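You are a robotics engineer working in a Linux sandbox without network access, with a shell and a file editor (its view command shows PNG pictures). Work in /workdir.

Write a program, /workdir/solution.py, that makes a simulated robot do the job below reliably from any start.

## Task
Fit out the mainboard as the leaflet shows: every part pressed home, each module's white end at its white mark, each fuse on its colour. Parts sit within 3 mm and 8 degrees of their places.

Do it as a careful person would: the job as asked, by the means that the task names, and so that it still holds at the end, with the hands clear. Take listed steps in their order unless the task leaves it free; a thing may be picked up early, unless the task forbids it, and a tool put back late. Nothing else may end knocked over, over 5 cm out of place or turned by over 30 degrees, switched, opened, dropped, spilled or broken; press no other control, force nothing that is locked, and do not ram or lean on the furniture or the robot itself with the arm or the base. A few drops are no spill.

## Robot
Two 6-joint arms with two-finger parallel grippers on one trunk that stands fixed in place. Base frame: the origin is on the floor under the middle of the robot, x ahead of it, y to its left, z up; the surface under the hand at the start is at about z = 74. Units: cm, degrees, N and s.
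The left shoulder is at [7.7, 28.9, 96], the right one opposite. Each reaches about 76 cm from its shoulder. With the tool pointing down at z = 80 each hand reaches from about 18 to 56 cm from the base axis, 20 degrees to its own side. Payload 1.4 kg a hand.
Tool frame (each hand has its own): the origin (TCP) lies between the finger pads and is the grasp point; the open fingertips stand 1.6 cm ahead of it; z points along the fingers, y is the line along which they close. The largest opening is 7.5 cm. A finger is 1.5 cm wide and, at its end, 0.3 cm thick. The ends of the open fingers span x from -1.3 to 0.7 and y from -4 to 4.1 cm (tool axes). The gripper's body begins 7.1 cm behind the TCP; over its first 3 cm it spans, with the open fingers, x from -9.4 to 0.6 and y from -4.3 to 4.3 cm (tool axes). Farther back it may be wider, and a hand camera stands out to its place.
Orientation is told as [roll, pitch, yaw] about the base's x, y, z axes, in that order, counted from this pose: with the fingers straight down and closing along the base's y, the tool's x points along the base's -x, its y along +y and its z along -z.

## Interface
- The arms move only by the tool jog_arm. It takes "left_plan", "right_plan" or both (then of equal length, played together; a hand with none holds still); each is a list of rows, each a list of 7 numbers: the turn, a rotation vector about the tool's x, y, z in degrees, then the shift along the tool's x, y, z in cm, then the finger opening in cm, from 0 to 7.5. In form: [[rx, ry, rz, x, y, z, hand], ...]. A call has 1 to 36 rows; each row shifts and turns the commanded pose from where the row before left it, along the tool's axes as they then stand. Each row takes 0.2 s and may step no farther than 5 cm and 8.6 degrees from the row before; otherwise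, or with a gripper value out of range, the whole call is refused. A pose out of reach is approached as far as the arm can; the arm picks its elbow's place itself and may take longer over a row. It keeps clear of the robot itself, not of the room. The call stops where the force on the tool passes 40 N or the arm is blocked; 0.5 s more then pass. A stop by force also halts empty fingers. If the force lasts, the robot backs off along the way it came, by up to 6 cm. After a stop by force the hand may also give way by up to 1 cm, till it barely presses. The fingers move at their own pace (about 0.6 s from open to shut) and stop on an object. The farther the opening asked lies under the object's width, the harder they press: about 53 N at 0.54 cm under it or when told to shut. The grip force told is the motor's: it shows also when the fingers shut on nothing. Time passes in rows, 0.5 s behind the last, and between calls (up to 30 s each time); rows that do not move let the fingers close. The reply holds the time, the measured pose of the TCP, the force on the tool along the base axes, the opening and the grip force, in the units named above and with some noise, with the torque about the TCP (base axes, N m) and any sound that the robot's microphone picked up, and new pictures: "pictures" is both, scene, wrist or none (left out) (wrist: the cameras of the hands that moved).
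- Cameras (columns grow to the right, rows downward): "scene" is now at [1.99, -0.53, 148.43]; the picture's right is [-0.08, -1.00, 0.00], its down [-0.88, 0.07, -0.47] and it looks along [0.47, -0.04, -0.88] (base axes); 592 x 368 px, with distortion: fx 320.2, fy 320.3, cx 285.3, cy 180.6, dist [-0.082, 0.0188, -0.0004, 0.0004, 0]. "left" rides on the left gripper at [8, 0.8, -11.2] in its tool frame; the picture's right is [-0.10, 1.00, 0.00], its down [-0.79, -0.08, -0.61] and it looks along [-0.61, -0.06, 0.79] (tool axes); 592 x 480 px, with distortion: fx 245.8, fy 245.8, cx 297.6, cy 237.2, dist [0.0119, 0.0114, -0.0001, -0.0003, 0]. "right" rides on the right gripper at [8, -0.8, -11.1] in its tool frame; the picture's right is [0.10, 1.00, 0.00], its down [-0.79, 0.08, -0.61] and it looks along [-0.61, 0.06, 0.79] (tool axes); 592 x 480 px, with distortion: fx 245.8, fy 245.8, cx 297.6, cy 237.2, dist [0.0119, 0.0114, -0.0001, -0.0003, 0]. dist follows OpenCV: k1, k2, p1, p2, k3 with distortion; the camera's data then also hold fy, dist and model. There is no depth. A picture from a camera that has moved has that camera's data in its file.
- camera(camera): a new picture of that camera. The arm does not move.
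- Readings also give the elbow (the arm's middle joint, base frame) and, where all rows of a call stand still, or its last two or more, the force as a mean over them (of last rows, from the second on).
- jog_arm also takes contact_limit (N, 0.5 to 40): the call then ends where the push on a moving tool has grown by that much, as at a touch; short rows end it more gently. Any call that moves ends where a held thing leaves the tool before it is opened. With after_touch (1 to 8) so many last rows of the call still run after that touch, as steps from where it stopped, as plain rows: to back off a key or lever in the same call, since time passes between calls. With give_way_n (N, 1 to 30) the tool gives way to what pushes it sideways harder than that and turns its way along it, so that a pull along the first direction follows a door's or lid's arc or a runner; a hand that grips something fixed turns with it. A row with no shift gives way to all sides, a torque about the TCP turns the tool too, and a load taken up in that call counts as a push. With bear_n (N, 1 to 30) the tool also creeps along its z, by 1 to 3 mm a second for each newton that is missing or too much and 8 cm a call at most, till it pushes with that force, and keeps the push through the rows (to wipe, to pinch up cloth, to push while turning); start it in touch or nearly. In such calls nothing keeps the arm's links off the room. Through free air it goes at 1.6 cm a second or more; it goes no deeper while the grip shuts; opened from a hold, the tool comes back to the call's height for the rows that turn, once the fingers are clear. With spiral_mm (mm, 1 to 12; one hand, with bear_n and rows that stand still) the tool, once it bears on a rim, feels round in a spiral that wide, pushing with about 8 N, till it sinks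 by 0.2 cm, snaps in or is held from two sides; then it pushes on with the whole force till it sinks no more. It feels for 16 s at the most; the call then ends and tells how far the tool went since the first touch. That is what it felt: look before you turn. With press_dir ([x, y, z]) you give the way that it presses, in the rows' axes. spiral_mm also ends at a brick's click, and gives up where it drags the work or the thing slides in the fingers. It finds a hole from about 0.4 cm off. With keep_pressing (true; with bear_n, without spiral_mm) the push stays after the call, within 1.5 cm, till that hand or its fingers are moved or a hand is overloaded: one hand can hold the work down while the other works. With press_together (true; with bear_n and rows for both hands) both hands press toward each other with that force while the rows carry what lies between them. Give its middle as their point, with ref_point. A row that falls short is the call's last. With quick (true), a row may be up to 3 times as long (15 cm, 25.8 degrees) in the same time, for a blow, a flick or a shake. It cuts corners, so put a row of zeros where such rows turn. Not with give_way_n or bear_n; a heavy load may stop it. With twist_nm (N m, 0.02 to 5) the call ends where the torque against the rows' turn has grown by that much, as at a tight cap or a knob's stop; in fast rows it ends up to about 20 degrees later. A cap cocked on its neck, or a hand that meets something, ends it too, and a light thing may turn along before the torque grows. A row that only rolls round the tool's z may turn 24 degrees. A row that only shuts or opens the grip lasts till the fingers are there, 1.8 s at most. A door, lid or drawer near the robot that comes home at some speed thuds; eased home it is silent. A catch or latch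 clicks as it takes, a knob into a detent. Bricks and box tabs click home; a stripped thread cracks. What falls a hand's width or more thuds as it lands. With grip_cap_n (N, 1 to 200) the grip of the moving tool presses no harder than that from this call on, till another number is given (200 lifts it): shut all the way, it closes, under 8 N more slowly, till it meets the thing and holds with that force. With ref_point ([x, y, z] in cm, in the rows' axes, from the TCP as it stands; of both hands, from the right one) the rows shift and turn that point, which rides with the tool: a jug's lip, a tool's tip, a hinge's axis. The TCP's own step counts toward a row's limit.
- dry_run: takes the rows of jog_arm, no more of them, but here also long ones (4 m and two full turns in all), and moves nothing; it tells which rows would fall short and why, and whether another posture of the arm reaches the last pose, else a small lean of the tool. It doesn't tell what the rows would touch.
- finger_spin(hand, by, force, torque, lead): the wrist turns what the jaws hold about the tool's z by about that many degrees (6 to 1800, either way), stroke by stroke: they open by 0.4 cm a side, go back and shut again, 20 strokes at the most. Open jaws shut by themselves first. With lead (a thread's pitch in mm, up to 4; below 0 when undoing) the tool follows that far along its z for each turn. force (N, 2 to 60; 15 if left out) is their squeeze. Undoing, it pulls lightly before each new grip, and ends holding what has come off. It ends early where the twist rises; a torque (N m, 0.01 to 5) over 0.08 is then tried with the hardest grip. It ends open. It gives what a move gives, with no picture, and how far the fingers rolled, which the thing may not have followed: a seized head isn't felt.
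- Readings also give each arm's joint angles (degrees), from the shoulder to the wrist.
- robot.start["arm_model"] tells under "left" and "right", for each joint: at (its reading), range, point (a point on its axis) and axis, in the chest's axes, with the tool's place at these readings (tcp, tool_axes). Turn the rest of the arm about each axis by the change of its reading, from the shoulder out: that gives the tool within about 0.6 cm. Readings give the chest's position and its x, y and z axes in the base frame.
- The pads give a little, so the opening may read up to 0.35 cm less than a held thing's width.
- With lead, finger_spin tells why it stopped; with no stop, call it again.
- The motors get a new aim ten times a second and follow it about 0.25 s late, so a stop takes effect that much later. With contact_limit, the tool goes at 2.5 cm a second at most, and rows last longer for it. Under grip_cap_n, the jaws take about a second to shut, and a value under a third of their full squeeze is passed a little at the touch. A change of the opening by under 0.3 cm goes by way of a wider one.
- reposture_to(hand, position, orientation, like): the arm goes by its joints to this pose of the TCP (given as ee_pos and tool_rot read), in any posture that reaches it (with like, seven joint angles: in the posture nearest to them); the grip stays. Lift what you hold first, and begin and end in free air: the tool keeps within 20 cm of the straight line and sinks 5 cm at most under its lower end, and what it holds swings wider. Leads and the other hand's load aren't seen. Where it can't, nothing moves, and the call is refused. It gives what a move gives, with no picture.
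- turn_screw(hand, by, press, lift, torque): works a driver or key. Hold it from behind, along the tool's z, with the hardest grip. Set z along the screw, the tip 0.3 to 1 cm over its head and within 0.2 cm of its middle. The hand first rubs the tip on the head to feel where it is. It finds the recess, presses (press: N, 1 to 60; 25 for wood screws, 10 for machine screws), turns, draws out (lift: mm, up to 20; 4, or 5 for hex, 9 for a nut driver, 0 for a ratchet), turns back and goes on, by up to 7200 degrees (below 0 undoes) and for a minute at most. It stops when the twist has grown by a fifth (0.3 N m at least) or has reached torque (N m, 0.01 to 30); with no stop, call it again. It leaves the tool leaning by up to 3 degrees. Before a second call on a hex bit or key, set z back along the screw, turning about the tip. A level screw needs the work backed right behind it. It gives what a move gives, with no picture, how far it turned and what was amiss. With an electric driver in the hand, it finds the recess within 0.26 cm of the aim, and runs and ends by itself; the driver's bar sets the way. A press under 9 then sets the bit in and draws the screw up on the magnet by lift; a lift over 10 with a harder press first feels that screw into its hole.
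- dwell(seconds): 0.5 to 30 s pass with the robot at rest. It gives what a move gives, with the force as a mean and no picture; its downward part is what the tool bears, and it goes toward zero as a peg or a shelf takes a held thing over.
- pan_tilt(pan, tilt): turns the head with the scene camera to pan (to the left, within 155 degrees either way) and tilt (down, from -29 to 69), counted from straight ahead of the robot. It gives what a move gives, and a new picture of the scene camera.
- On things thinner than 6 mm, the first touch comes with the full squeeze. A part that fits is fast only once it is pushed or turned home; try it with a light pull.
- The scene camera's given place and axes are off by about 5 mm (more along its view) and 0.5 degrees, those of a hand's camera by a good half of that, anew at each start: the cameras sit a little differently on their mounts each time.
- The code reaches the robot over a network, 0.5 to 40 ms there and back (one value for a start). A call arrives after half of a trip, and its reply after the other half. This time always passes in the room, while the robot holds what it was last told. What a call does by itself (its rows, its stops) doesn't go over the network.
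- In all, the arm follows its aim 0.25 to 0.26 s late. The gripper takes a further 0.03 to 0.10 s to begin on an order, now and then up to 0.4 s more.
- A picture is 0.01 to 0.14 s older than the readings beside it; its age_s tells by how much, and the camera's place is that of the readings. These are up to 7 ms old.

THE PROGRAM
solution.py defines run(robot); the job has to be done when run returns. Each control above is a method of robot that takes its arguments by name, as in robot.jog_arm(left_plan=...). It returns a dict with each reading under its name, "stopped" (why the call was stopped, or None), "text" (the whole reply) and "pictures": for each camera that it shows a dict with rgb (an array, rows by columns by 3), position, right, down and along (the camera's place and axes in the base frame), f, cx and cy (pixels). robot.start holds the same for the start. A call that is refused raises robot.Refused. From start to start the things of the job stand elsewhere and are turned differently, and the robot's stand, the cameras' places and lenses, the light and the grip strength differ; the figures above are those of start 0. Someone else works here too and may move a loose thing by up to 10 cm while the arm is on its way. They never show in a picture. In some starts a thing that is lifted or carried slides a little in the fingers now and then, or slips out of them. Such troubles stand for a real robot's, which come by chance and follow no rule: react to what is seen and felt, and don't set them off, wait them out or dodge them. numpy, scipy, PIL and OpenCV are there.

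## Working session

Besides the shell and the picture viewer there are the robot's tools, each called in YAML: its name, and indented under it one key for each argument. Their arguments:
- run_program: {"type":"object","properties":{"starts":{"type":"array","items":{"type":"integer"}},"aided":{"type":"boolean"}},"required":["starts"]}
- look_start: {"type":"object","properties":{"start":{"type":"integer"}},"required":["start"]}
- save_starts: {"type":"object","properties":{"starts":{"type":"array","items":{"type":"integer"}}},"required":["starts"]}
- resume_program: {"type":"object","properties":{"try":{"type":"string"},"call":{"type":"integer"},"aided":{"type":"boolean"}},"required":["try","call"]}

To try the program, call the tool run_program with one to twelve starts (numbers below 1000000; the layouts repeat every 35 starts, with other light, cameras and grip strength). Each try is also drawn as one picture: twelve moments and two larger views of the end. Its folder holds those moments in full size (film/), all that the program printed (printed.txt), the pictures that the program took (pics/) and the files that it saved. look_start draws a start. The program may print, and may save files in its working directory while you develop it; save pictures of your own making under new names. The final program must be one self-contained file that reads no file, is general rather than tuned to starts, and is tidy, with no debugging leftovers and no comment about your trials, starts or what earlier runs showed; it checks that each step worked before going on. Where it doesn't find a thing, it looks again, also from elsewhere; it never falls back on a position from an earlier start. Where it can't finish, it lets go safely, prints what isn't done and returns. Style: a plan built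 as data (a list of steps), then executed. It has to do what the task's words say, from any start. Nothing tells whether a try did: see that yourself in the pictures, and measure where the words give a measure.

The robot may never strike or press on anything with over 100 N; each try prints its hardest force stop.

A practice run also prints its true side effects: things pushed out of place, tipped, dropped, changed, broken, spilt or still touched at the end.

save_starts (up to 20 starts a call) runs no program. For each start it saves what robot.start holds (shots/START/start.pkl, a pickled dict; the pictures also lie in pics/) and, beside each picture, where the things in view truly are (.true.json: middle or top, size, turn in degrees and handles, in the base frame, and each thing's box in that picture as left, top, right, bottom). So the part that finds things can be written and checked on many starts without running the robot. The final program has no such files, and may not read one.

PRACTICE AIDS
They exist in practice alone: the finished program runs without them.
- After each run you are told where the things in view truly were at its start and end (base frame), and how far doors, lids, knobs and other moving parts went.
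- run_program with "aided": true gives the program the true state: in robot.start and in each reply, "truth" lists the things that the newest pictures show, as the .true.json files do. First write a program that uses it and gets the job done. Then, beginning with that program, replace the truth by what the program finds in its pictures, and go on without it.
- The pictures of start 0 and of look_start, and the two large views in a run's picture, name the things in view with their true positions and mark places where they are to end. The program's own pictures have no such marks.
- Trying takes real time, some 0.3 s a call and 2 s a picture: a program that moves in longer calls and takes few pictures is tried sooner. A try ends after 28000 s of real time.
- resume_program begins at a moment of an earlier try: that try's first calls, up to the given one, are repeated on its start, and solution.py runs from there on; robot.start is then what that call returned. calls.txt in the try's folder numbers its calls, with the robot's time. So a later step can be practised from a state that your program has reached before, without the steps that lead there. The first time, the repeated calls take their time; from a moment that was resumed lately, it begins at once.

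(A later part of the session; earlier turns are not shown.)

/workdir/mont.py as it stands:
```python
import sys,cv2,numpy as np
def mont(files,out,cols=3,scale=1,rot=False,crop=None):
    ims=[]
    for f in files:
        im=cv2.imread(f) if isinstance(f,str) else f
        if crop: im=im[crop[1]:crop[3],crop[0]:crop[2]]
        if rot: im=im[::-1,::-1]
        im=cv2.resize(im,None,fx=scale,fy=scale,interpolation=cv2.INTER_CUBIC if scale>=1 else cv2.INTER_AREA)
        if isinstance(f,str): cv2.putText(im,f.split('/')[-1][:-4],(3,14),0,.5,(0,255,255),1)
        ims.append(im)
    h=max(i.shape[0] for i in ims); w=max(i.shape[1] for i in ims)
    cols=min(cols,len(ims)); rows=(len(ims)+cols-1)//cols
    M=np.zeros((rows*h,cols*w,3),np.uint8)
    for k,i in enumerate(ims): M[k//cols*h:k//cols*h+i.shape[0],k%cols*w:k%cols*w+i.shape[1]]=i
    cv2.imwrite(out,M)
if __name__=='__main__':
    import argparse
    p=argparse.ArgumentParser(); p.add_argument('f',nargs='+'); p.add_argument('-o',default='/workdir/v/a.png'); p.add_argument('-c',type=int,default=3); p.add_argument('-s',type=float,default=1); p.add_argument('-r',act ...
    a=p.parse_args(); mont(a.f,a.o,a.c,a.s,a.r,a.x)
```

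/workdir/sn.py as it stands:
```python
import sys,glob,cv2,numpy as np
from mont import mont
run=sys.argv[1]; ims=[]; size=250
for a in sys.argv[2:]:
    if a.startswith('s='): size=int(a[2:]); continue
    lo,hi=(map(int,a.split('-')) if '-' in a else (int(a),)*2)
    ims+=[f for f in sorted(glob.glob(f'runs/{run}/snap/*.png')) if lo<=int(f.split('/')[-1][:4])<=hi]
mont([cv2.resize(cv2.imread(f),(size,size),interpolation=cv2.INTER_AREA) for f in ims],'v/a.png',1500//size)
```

View /workdir/v/a.png

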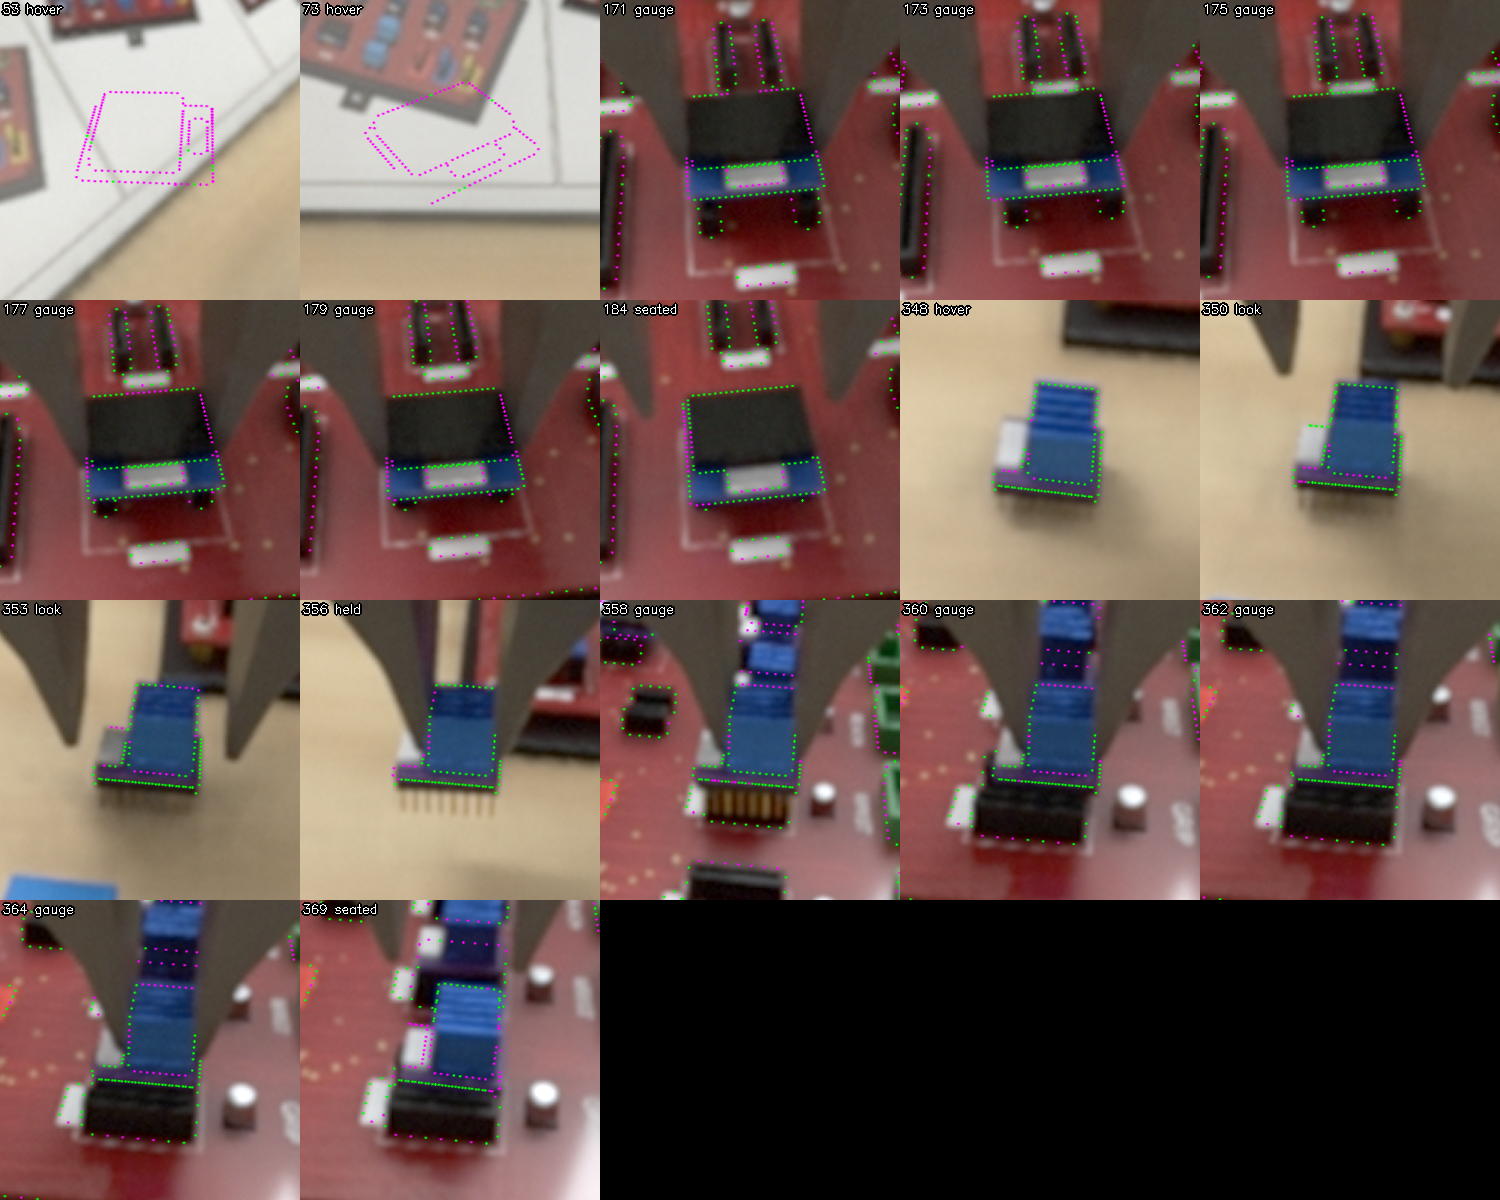

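```bash
cd /workdir; awk '($1>=51 && $1<=54)||($1>=72 && $1<=73)' runs/025_start3/log.txt | cut -c1-220; python3 sn.py 025_start3 435-454 563-598 682 s=250; awk -F'[][]' '($2>=435 && $2<=454)||($2>=563 && $2<=598)' runs/025_start3/out.txt | grep -v "seed\|racks\|board" | sed 's/np.float64//g' | cut -c1-150
```

```text
51 camera {'camera': 'left'} t None 0.7s
52 l 11 [  3.5  -34.55 -31.18 -20.03  -4.48  16.62] g6.18 {} -> [64.69, 8.38, 79.9] [-4.3, -37.0, -42.4] F [7.7, -2.2, -0.6] g 6.21 0.0 None t 180.5 22.1s []
53 camera {'camera': 'left'} t None 1.5s
54 l 4 [-0.    0.   -0.   -1.82 -0.15 -2.35] g6.18 {} -> [65.98, 7.78, 86.18] [-0.9, -42.2, -44.7] F [0.2, 0.2, 1.6] g 6.21 0.1 None t 182.2 1.5s []
72 l 11 [-13.71  -4.75 -41.98  -0.91  -2.27   6.41] g6.78 {} -> [65.03, 7.2, 80.31] [-1.9, -37.5, 8.4] F [2.4, -0.3, -0.4] g 6.8 0.1 None t 225.1 14.1s []
73 camera {'camera': 'left'} t None 1.3s
[435] hover 0.71 [ 0.06 -0.1  -0.11 -0.02  0.16 -0.26] [(0.71, [21.0, -110.0, -120.0]), (0.71, [21.0, -110.0, -120.0]), (0.71, [20.0, -110.0, -120.0])
[437] look [0.67 0.67] [-0.03 -0.03 -0.02  0.91  0.12 -0.08] tips over foot 1.63 F 1.50 off [ 0.12  0.24  1.59 -0.5  -0.71 -0.1 ]
[439] look [0.66 0.67] [-0.01 -0.08 -0.   -0.51 -0.23  0.02] tips over foot 0.19 F 8.70 off [-0.02  0.05  0.17  0.34  0.22  0.15]
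[443]   held [0.26 0.59] 0.59 1 [-0.17 -0.   -0.08 -0.1   0.42  0.18] gap 1.81
[445]   held [0.96 0.76] 0.96 0 [ 0.   -0.    0.   -0.   -0.02 -0.  ] gap 1.81
[445] gauge off [ 0.3   0.26  3.62  0.42 -0.47  0.53] F -0.50 ('red fuse', [49.2, -3.7, 80.3], 90.0, 3)
[447]   held [0.89 0.81] 0.89 0 [ 0.   -0.    0.   -0.   -0.01  0.01] gap 1.81
[447] gauge off [ 0.07  0.06  0.29  0.71 -0.12 -0.28] F 3.60 ('red fuse', [49.0, -3.9, 77.0], 90.0, 2)
[449]   held [0.34 0.75] 0.75 1 [ 0.02 -0.    0.01 -0.05 -0.    0.07] gap 1.81
[449] gauge off [ 0.03  0.06 -0.17 -0.23 -0.87 -0.24] F 20.60 ('red fuse', [49.0, -3.9, 76.5], 90.0, 3)
[449] PUSHED red fuse sink 0.46 z -0.17 near 0.02
[454] seated? [0.6  0.61 0.83] 27 [ 0.    0.09  0.7   4.48 -0.13  0.05] ('red fuse', [49.0, -3.9, 76.6], 90.0, 1)
[454] plan blue fuse cost 15.15 take 9.65
[454] ===== blue fuse right axis 0 tilt 9.04 [ 31.48 -15.04  73.95] 0.96 Style(play=0.5, skew=-55, cost=6.583333333333333) stop [ 49.86 -18.48]
[563] hover 0.65 [-0.14  0.32 -0.13 -0.03 -0.08 -5.91] [(0.65, [85.0, 10.0, 11.0]), (0.63, [84.0, 7.0, 8.0])]
[565] look [0.83 0.83] [ 0.03  0.09 -0.1  -1.85  0.   -0.13] tips over foot 1.58 F -0.20 off [ 0.12  0.06  1.5   2.18 -0.04  0.6 ]
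[567] look [0.73 0.73] [ 0.05 -0.2  -0.02  2.16  0.5  -0.04] tips over foot 0.15 F 7.60 off [-0.15  0.27  0.15 -2.38  0.04 -0.3 ]
[570] look [0.77 0.77] [0.12 0.03 0.07 1.29 0.02 0.09] tips over foot 0.17 F 4.00 off [-0.09 -0.25  0.16 -1.29  0.37 -0.47]
[573] look [0.85 0.85] [-0.05  0.02  0.04  1.06 -0.18  0.01] tips over foot 0.15 F 4.20 off [ 0.07 -0.24  0.13 -1.09  0.25 -0.07]
[577]   held [0.55 0.56] 0.79 7 [-0.12  0.    0.72 -0.01 14.43  0.01] gap 1.80
[579]   held [0.83 0.78] 0.83 0 [ 0.    0.    0.   -0.   -0.03  0.01] gap 1.80
[579] gauge off [ 0.2   0.49  3.46  0.77 -0.63  0.78] F 1.00 ('yellow fuse', [49.1, -8.2, 80.7], 90.0, 12)
[581]   held [0.71 0.62] 0.71 0 [ 0.   -0.    0.   -0.   -0.02  0.  ] gap 1.80
[581] gauge off [-0.67 -0.8  -0.94 -1.7   1.85 -0.81] F 3.00 ('yellow fuse', [48.4, -9.4, 76.3], 89.0, 15)
[583]   held [0.74 0.62] 0.74 0 [ 0.    0.    0.   -0.   -0.02  0.  ] gap 1.80
[583] gauge off [ 0.31  0.17 -0.11  0.54 -0.19 -0.37] F 4.60 ('yellow fuse', [49.3, -8.5, 77.1], 89.0, 12)
[585]   held [0.79 0.71] 0.79 0 [ 0.    0.    0.   -0.   -0.01  0.  ] gap 1.80
[585] gauge off [ 0.05  0.35 -0.2   0.53 -0.2   0.1 ] F 3.30 ('yellow fuse', [49.0, -8.3, 77.0], 89.0, 10)
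[587]   held [0.85 0.77] 0.85 0 [ 0.    0.    0.   -0.   -0.04  0.  ] gap 1.80
[587] gauge off [-0.28 -0.56 -0.93 -1.4   0.96 -0.11] F 2.30 ('yellow fuse', [48.7, -9.2, 76.3], 89.0, 12)
[589]   held [0.71 0.65] 0.71 0 [ 0.    0.    0.   -0.   -0.01  0.  ] gap 1.80
[589] gauge off [ 0.35  0.29 -0.11  0.64 -0.76 -0.04] F 3.70 ('yellow fuse', [49.3, -8.4, 77.1], 89.0, 10)
[591]   held [0.38 0.31] 0.67 17 [ -0.07  -0.01   0.1   -0.01 -12.36  -0.  ] gap 1.80
[591] gauge off [  0.11   0.07  -0.22 -11.75  -0.17  -0.04] F 4.40 ('yellow fuse', [49.1, -8.6, 77.1], 89.0, 10)
[593]   held [0.3  0.75] 0.75 1 [-0.15 -0.   -0.08 -0.02  0.16  0.04] gap 1.80
[593] gauge off [ 0.1   0.08 -0.2   0.26 -0.31  0.43] F 23.30 ('yellow fuse', [49.1, -8.8, 77.1], 90.0, 2)
[593] PUSHED yellow fuse sink -0.01 z -0.20 near 0.09
[598] seated? [0.6  0.77 0.79] 25 [ 0.   -0.    0.47 -0.22 -0.34  0.53] ('yellow fuse', [48.8, -8.5, 76.9], 90.0, 22)
[598] plan terminal plug cost 10.21 take 4.62
[598] ===== terminal plug 1 right axis 1 tilt -47.62 [ 69.09 -17.1   74.78] 0.84 Style(play=0.5, skew=12, cost=3.0) stop [41.75  8.25]
```

View /workdir/v/a.png

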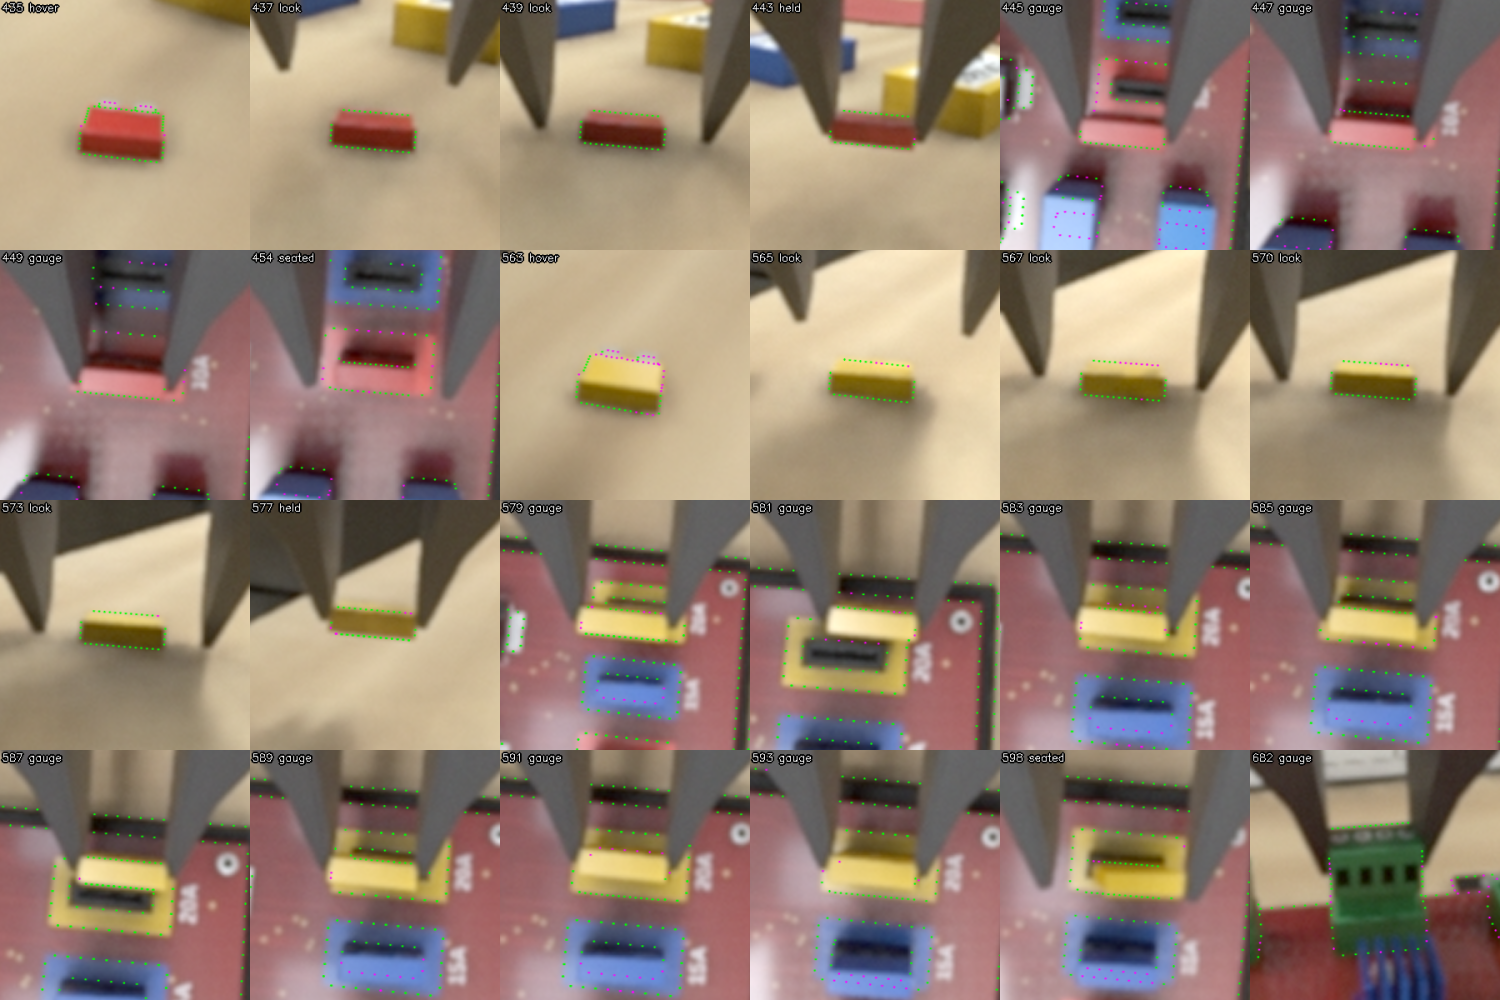

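```bash
cd /workdir; grep -B2 -A1 "blocked" runs/025_start3/log.txt runs/025_start0/log.txt -h | grep -v camera | sed 's/; the commanded pose is now the measured one//' | cut -c1-250; grep -h -A1 "gauge" runs/025_start3/out.txt | grep -B1 "call" | grep gauge | cut -c1-160
```

```text
681 l 21 [ 0.03  0.04  0.15 -0.08 -0.15  0.02] g0.00 {} -> [59.0, 5.16, 78.14] [-1.0, -26.6, 2.8] F [-1.6, 1.6, 4.5] g 1.99 52.7 None t 1386.9 3.5s []
683 l 5 [-6.62 16.22  3.41  9.62  2.88  6.79] g0.00 {} -> [58.67, 5.24, 77.18] [-0.1, -25.4, 2.4] F [9.2, -6.7, 0.2] g 1.99 52.7 stopped in row 5 (left hand): the arm was blocked (hand on something outside) t 1389.3 1.8s []
684 l 5 [-0.   -0.   -0.   -1.31 -0.02 -2.7 ] g0.00 {} -> [59.35, 4.9, 77.85] [-0.8, -26.2, 2.7] F [8.4, -3.9, -8.5] g 1.99 52.5 None t 1390.9 1.0s []
--
712 l 18 [-1.55  5.35  1.67  4.18  0.64  4.28] g0.00 {} -> [58.61, 4.85, 77.81] [-0.3, -26.3, 1.5] F [-11.3, 6.0, 3.9] g 2.01 53.0 None t 1443.6 3.3s []
714 l 5 [-6.55 16.23  3.34  9.59  2.88  6.72] g0.00 {} -> [58.52, 5.05, 77.4] [0.3, -25.5, 1.5] F [7.3, -3.6, -0.1] g 2.01 53.2 stopped in row 5 (left hand): the arm was blocked (hand on something outside) t 1446.0 1.9s []
715 l 5 [-0.   -0.   -0.   -1.31  0.   -2.7 ] g0.00 {} -> [58.49, 5.07, 79.68] [0.5, -25.0, 1.4] F [7.4, -3.4, -1.6] g 2.01 52.6 None t 1447.5 1.2s []
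--
742 l 18 [-1.63  5.14  1.41  4.78  1.05  4.  ] g0.00 {} -> [58.52, 4.97, 77.98] [-0.4, -31.7, 1.6] F [-1.9, 1.4, 4.6] g 1.99 53.0 None t 1497.1 3.0s []
744 l 5 [-6.6  18.05  4.42 11.09  3.24  5.82] g0.00 {} -> [58.64, 5.07, 77.48] [-0.3, -32.2, 1.9] F [4.7, -2.9, 0.6] g 1.99 53.1 stopped in row 5 (left hand): the arm was blocked t 1499.5 1.8s []
745 l 4 [-0.   -0.   -0.   -1.6  -0.02 -2.52] g0.00 {} -> [58.65, 5.14, 77.75] [-0.3, -31.6, 1.9] F [-5.0, 4.3, -6.9] g 1.99 52.9 None t 1500.9 1.0s []
--
775 r 18 [ 2.96  5.44 -1.86  4.88 -1.37  3.87] g0.00 {} -> [58.43, 4.0, 78.04] [0.5, -36.9, 1.1] F [-2.8, -2.2, 2.2] g 2.01 53.2 None t 1567.8 3.5s []
777 r 6 [ 7.53 19.64 -6.57 12.65 -3.62  6.49] g0.00 {} -> [58.48, 4.0, 77.82] [0.2, -37.2, 1.2] F [-9.5, -8.0, 0.4] g 2.01 53.1 stopped in row 6 (right hand): the arm was blocked (hand on something outside) t 1570.6 2.0s []
778 r 6 [-0.   -0.    0.   -1.83  0.02 -2.38] g0.00 {} -> [58.42, 4.02, 78.04] [0.6, -36.0, 1.2] F [1.4, 0.5, -6.9] g 2.01 52.7 None t 1572.3 1.4s []
--
816 r 21 [ 0.27  0.05 -0.   -0.05 -0.16 -0.04] g0.00 {} -> [58.29, 4.08, 78.13] [0.4, -37.6, 1.8] F [-0.1, -0.6, 3.4] g 2.02 52.9 None t 1654.2 3.5s []
818 r 6 [ 7.12 19.79 -6.76 12.77 -3.42  6.37] g0.00 {} -> [58.43, 3.97, 77.75] [0.0, -37.2, 1.9] F [-11.3, -7.6, 5.2] g 2.02 53.1 stopped in row 6 (right hand): the arm was blocked (hand on something outside) t 1656.9 2.1s []
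819 r 18 [-37.54  -1.47 -48.76   3.5   17.71  -4.19] g0.00 {} -> [44.18, 16.15, 78.68] [2.6, -38.0, 61.6] F [2.1, 2.7, -0.4] g 2.02 52.7 None t 1661.4 3.1s []
--
133 l 18 [-2.76  5.53  3.08  5.21  1.77  2.35] g0.00 {} -> [43.09, -4.79, 77.15] [-3.3, -48.0, 2.5] F [0.1, 0.6, 5.2] g 2.67 53.2 None t 391.6 8.3s []
135 l 5 [-7.68 17.8  10.75 11.41  5.72  2.15] g0.00 {} -> [43.57, -5.04, 77.63] [-3.8, -50.0, 3.7] F [0.2, -1.1, 0.0] g 2.67 53.1 stopped in row 5 (left hand): the arm was blocked t 394.0 4.2s []
136 l 4 [-0.    0.   -0.   -2.3  -0.14 -1.91] g0.00 {} -> [42.69, -4.18, 78.74] [0.0, -47.1, 0.3] F [-1.5, 0.2, -0.7] g 2.67 53.3 None t 395.4 2.3s []
[682] gauge off [ 0.24  0.    0.44 -0.24 -0.1   0.24] F 4.50 ('terminal plug', [58.5, 4.5, 77.2], 90.0, 0)
[713] gauge off [ 0.21 -0.04  0.47  0.16 -0.32 -0.42] F 3.90 ('terminal plug', [58.5, 4.5, 77.2], 90.0, 1)
[743] gauge off [ 0.18 -0.04  0.53  0.19 -0.44 -0.31] F 4.60 ('terminal plug', [58.5, 4.5, 77.2], 90.0, 1)
[776] gauge off [ 0.1  -0.02  0.61  0.07  0.   -0.45] F 2.20 ('terminal plug', [58.5, 4.5, 77.2], 90.0, 3)
[817] gauge off [ 0.1  -0.03  0.6   0.07  0.23 -0.1 ] F 3.40 ('terminal plug', [58.5, 4.5, 77.2], -90.0, 2)
```

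```bash
cd /workdir; wc -l src/*.py; cat src/s1_geom.py src/s2_shapes.py
```

```text
   84 src/s1_geom.py
  181 src/s2_shapes.py
  398 src/s3_vision.py
  239 src/s4_arm.py
  172 src/s5_plan.py
  249 src/s6_bench.py
  337 src/s7_job.py
 1660 total
"""Fit out the mainboard as its leaflet shows.

The hand cameras find the board and the loose parts by matching box models to the pictures, and
the board doubles as the target on which the arms' joint errors are measured.  Each part is picked
up, set down and gripped anew if no single grip serves both the table and the socket, lined up over
its socket by sight, pressed home and checked.  Lengths are in cm; poses are 4 x 4 matrices.
"""
import itertools
from contextlib import suppress
from dataclasses import dataclass
from functools import cached_property

import cv2
import numpy as np
from scipy.linalg import block_diag
from scipy.ndimage import maximum_filter1d
from scipy.optimize import least_squares
from scipy.spatial import ConvexHull
from scipy.spatial.transform import Rotation
import sys; sys.path.insert(0, '/workdir'); from dbg import P, Rec, snap, dump, true_near, LAST; G = globals()  #D

# ------------------------------------------------------------------------------------- geometry

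X, Y, Z = np.eye(3)
TOOL_DOWN = np.diag([-1.0, 1.0, -1.0])
TABLE = 74.0


def turn(vector):
    """The rotation matrix of a rotation vector given in degrees."""
    return cv2.Rodrigues(np.radians(np.asarray(vector, float)))[0]


def turn_of(matrix):
    """The rotation vector, in degrees, of a rotation matrix."""
    return Rotation.from_matrix(matrix[:3, :3]).as_rotvec(degrees=True)


def frame(position=(0, 0, 0), rotation=np.eye(3)):
    pose = np.eye(4)
    pose[:3, :3], pose[:3, 3] = rotation, position
    return pose


def inverse(pose):
    return frame(-pose[:3, 3] @ pose[:3, :3], pose[:3, :3].T)


def carry(pose, points):
    return np.asarray(points, float) @ pose[:3, :3].T + pose[:3, 3]


def carry_all(poses, points):
    """The same points under each of a stack of poses."""
    return points @ poses[:, :3, :3].transpose(0, 2, 1) + poses[:, None, :3, 3]


def shifted(pose, shift):
    return frame(shift) @ pose


def nudge(twist):
    """The pose of a small shift (cm) and turn (degrees), six numbers in all."""
    return frame(twist[:3], turn(twist[3:6]))


def twist_between(a, b):
    """The shift and the turn, along the base's axes, that lead from pose a to pose b."""
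    return np.r_[b[:3, 3] - a[:3, 3], turn_of(b[:3, :3] @ a[:3, :3].T)]


def norm(vectors):
    return np.linalg.norm(vectors, axis=-1)


def unit(vectors):
    return vectors / (norm(vectors)[..., None] + 1e-12)


def squared_up(matrix):
    left, _, right = np.linalg.svd(matrix)
    return left @ right


# --------------------------------------------------------------------------------------- shapes

PALETTE = {
    "table": (185, 160, 120), "black": (27, 25, 24), "finger": (48, 45, 42), "grey": (82, 82, 82),
    "white": (200, 196, 188), "pin": (105, 88, 58), "pcb": (105, 32, 38), "red": (185, 42, 38),
    "yellow": (190, 148, 25), "green": (58, 132, 70), "blue": (34, 62, 138), "sky": (62, 122, 190),
    "purple": (58, 32, 76),
}
PAINT = {name: number for number, name in enumerate(PALETTE)}
COLOURS = np.array(list(PALETTE.values()), float)

CUBE = np.array(list(itertools.product((0, 1), repeat=3)))
CUBE_FACES = [(0, 1, 3, 2), (4, 6, 7, 5), (0, 4, 5, 1), (2, 3, 7, 6), (0, 2, 6, 4), (1, 5, 7, 3)]
CUBE_EDGES = [(a, a | bit) for bit in (4, 2, 1) for a in range(8) if not a & bit]


def box(paint, size, z, at=(0, 0)):
    """A solid of the given length and width, between two heights."""
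    low = np.array([at[0] - size[0] / 2, at[1] - size[1] / 2, z[0]])
    return PAINT[paint], low + CUBE * [size[0], size[1], z[1] - z[0]]


def pair(paint, size, z, spacing, at=(0, 0)):
    return [box(paint, size, z, (at[0], at[1] + side * spacing / 2)) for side in (-1, 1)]


class Shape:
    """A rigid thing made of painted six-sided convex solids."""

    def __init__(self, solids, pitch=0.13):
        self.paints = np.array([paint for paint, _ in solids])
        self.corners = np.array([corners for _, corners in solids])
        self.points = self.corners.reshape(-1, 3)
        self.low, self.high = self.points.min(0), self.points.max(0)
        self.middle, self.radius = (self.low + self.high) / 2, norm(self.high - self.low) / 2
        self.faces = self.corners[:, CUBE_FACES]
        normals = unit(np.cross(self.faces[:, :, 2] - self.faces[:, :, 0], self.faces[:, :, 3] - self.faces[:, :, 1]))
        outward = self.faces.mean(2) - self.corners.mean(1)[:, None]
        self.normals = normals * np.sign((normals * outward).sum(2))[..., None]
        self.offsets = np.einsum("sfk,sck->sfc", self.normals, self.corners).max(2)
        spots, ways = [], []
        for a, b in self.corners[:, CUBE_EDGES].reshape(-1, 2, 3):
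            length = norm(b - a)
            if length > 0.09:
                count = max(1, round((length - 0.12) / pitch))
                spots += [a + unit(b - a) * (0.06 + (length - 0.12) * (k + 0.5) / count) for k in range(count)]
                ways += [unit(b - a)] * count
        self.edge_points, self.edge_ways = np.array(spots), np.array(ways)

    def cast(self, eye, rays):
        """How many ray lengths from the eye each ray meets the shape, and on which paint."""
        reach, paint = np.full(len(rays), np.inf), np.zeros(len(rays), int)
        near = norm(np.cross(unit(rays), self.middle - eye)) < self.radius
        slope = self.normals.transpose(1, 0, 2).astype("f4") @ rays[near].T.astype("f4") + np.float32(1e-12)
        steps = (self.offsets - self.normals @ eye).T[..., None].astype("f4") / slope
        enter = np.where(slope < 0, steps, -np.inf).max(0)
        enter[(enter > np.where(slope > 0, steps, np.inf).min(0)) | (enter < 0)] = np.inf
        reach[near], paint[near] = enter.min(0), self.paints[enter.argmin(0)]
        return reach, paint


# A finger's cross-sections along the tool's z: z, least x, most x, inner y and outer y past half the opening.
FINGER = [(1.6, -0.72, 0.56, 0.0, 0.26), (-1.18, -2.96, 0.63, 0.06, 0.7),
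          (-4.0, -5.63, 0.6, 0.27, 1.91), (-6.5, -8.5, 0.6, 0.27, 2.6)]
FINGERTIPS = np.array([[-0.72, 0, 1.6], [0.56, 0, 1.6]])
PALM = Shape([box("finger", (10.6, 15.0), (-11.0, -6.0), (-4.3, 0))], pitch=20)
HAND = Shape([box("finger", (10.0, 9.0), (-11.0, -7.1), (-4.4, 0)), box("finger", (7.0, 7.0), (-19.0, -11.0), (-4.4, 0)),
              box("finger", (2.8, 3.0), (-13.5, -10.3), (8.6, 0)), box("finger", (7.0, 2.0), (-12.8, -11.2), (4.0, 0))], pitch=1.5)
SHELF_EDGE, SHELF_Z = 16.8, (81.5, 85.0)  # the robot's own platform, which juts out over the table


def fingers(gap, pitch=0.13):
    return Shape([(PAINT["finger"], np.array([[ends[k][1 + i], side * (gap / 2 + ends[k][3 + j]), ends[k][0]]
                                              for i, j, k in CUBE]))
                  for side in (-1, 1) for ends in zip(FINGER, FINGER[1:])], pitch)


# The board's frame lies on the table under its middle: x toward the green sockets, y along their row.
DECK = 1.35
AXES_Y = (8.0, 4.0, 0.0, -4.0, -8.0)
FUSE_Y = {"red": -4.4, "blue": -6.7, "yellow": -9.0}
RELAY_X = (-2.3, -5.6)


def board_solids():
    def strips(length, spacing, at):
        return pair("black", (length, 0.48), (DECK, DECK + 0.77), spacing, at)

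    def mark(paint, size, at):
        return box(paint, size, (DECK, DECK + 0.01), at)

    solids = [box("black", (15.55, 22.15), (0, 0.42)), box("pcb", (14.4, 21.0), (DECK - 0.16, DECK)),
              *[box("black", (2.4, 2.4), (0, 0.17), (x, 0)) for x in (-8.8, 8.8)],
              *strips(3.94, 1.55, (-4.0, 8.5)), mark("white", (0.43, 1.22), (-6.5, 8.5)),
              *strips(1.44, 2.2, (-4.2, 4.3)), mark("white", (0.43, 1.22), (-6.0, 4.3))]
    for y in AXES_Y:
        solids += [box("green", (1.23, 2.2), (DECK, DECK + 1.0), (5.55, y)),
                   *strips(2.24, 1.3, (1.2, y)), mark("white", (0.43, 1.22), (-0.245, y))]
    for x in RELAY_X:
        solids += strips(1.34, 1.2, (x, -0.5))
    for colour, y in FUSE_Y.items():
        solids += [mark(colour, (2.9, 1.6), (-4.0, y)), box("black", (1.94, 0.64), (DECK, DECK + 0.8), (-4.0, y))]
    return solids


BOARD = Shape(board_solids(), pitch=0.3)
RACK_Y = (-3.35, 0.0, 3.35)
RACK = Shape([box("white", (3.12, 9.85), (0.25, 0.4)), *[box("white", (1.94, 0.64), (0.4, 1.19), (0, y)) for y in RACK_Y],
              *[box("black", (1.55, 0.24), (1.19, 1.2), (0, y)) for y in RACK_Y]], pitch=0.25)


@dataclass(eq=False)
class Kind:
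    """A sort of part.  Its frame lies under its middle, at the tips of its pins, and is parallel
    to the board's once it is seated; a module's white end is its -x end."""
    name: str
    shape: Shape
    hue: str          # the paint that gives it away
    keyed: bool       # whether it has a white end that must face the mark
    rim: float        # height of its socket's rim over the table
    depth: float      # how far it sinks into the socket
    grip: tuple       # the point to take between the pads
    widths: tuple     # its size along x and y at that point
    lowest: float     # how far down the fingertips reach when they take it upright

    @property
    def reversal(self):
        """The half turn that swaps its ends."""
        return frame(self.grip, turn(Z * 180)) @ frame(-np.array(self.grip))


def fuse(colour):
    return Kind(f"{colour} fuse", Shape([
        box(colour, (1.9, 0.6), (1.7, 1.9)), box(colour, (1.82, 0.42), (0.63, 1.7)),
        *[box("white", (0.51, 0.08), (0, 0.63), (x, 0)) for x in (-0.46, 0.46)]]),
        colour, False, DECK + 0.8, 0.63, (0, 0, 1.6), (1.9, 0.6), 0.75)


SCREEN = Kind("screen module", Shape([
    box("blue", (2.8, 2.8), (0.84, 1.0)), box("black", (1.86, 2.55), (1.0, 1.4), (0.21, 0)),
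    box("white", (0.4, 1.15), (1.0, 1.15), (-1.09, 0)), *pair("black", (1.25, 0.25), (0.6, 0.84), 2.2),
    *pair("pin", (1.05, 0.1), (0, 0.6), 2.2)]),
    "blue", True, DECK + 0.77, 0.6, (0, 0, 0.92), (2.8, 2.8), 0.45)
PROCESSOR = Kind("processor module", Shape([
    box("blue", (4.4, 1.78), (0.84, 1.0)), box("grey", (2.0, 1.45), (1.0, 1.32), (0.62, 0)),
    box("white", (0.78, 0.78), (1.0, 1.4), (-1.83, 0)), *pair("black", (3.74, 0.25), (0.6, 0.84), 1.52),
    *pair("pin", (3.6, 0.1), (0, 0.6), 1.52)]),
    "blue", True, DECK + 0.77, 0.6, (0, 0, 0.92), (4.4, 1.78), 0.45)
DRIVER = Kind("driver module", Shape([
    box("purple", (2.05, 1.5), (0.88, 1.04)), box("blue", (1.23, 1.24), (1.04, 1.32), (0.26, 0)),
    *[box("blue", (1.23, 0.1), (1.32, 2.26), (0.26, 0.285 * k)) for k in range(-2, 3)],
    box("white", (0.45, 1.05), (1.04, 1.22), (-0.73, 0)), *pair("black", (1.96, 0.23), (0.62, 0.88), 1.27),
    *pair("pin", (1.85, 0.1), (0, 0.62), 1.27)]),
    "blue", True, DECK + 0.77, 0.6, (0.2, 0, 1.65), (1.23, 1.24), 1.35)
RELAY = Kind("relay", Shape([box("sky", (1.5, 1.9), (0.58, 2.15)), *pair("pin", (1.0, 0.1), (0, 0.58), 1.2)]),
             "sky", False, DECK + 0.77, 0.58, (0, 0, 1.4), (1.5, 1.9), 0.9)
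PLUG = Kind("terminal plug", Shape([box("green", (1.27, 2.1), (0.83, 2.0)), box("green", (0.9, 1.83), (0, 0.83))]),
            "green", False, DECK + 1.0, 0.83, (0, 0, 1.45), (1.27, 2.1), 1.05)
FUSES = {colour: fuse(colour) for colour in FUSE_Y}
KINDS = [SCREEN, PROCESSOR, DRIVER, RELAY, PLUG, *FUSES.values()]
HUES = [("blue", "sky"), ("green",), ("red",), ("yellow",)]


def resting_poses(shape):
    """The poses, over the origin of a level surface, in which a shape lies firmly; upright first."""
    volumes = np.prod(shape.corners[:, 7] - shape.corners[:, 0], axis=1)
    weight_centre = volumes @ shape.corners.mean(1) / volumes.sum()
    poses = []
    for plane in np.unique(ConvexHull(shape.points).equations.round(5), axis=0):
        rotation = Rotation.align_vectors([-Z], [plane[:3]])[0].as_matrix()
        points = (shape.points - weight_centre) @ rotation.T
        foot = points[points[:, 2] < points[:, 2].min() + 1e-3, :2]
        if -ConvexHull(foot).equations[:, 2].max() > 0.2 * -points[:, 2].min():
            pose = frame(-(rotation @ shape.middle), rotation)
            poses.append(shifted(pose, -Z * carry(pose, shape.points)[:, 2].min()))
    return sorted(poses, key=lambda pose: -pose[2, 2])


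RESTS = {kind: resting_poses(kind.shape) for kind in KINDS}
```

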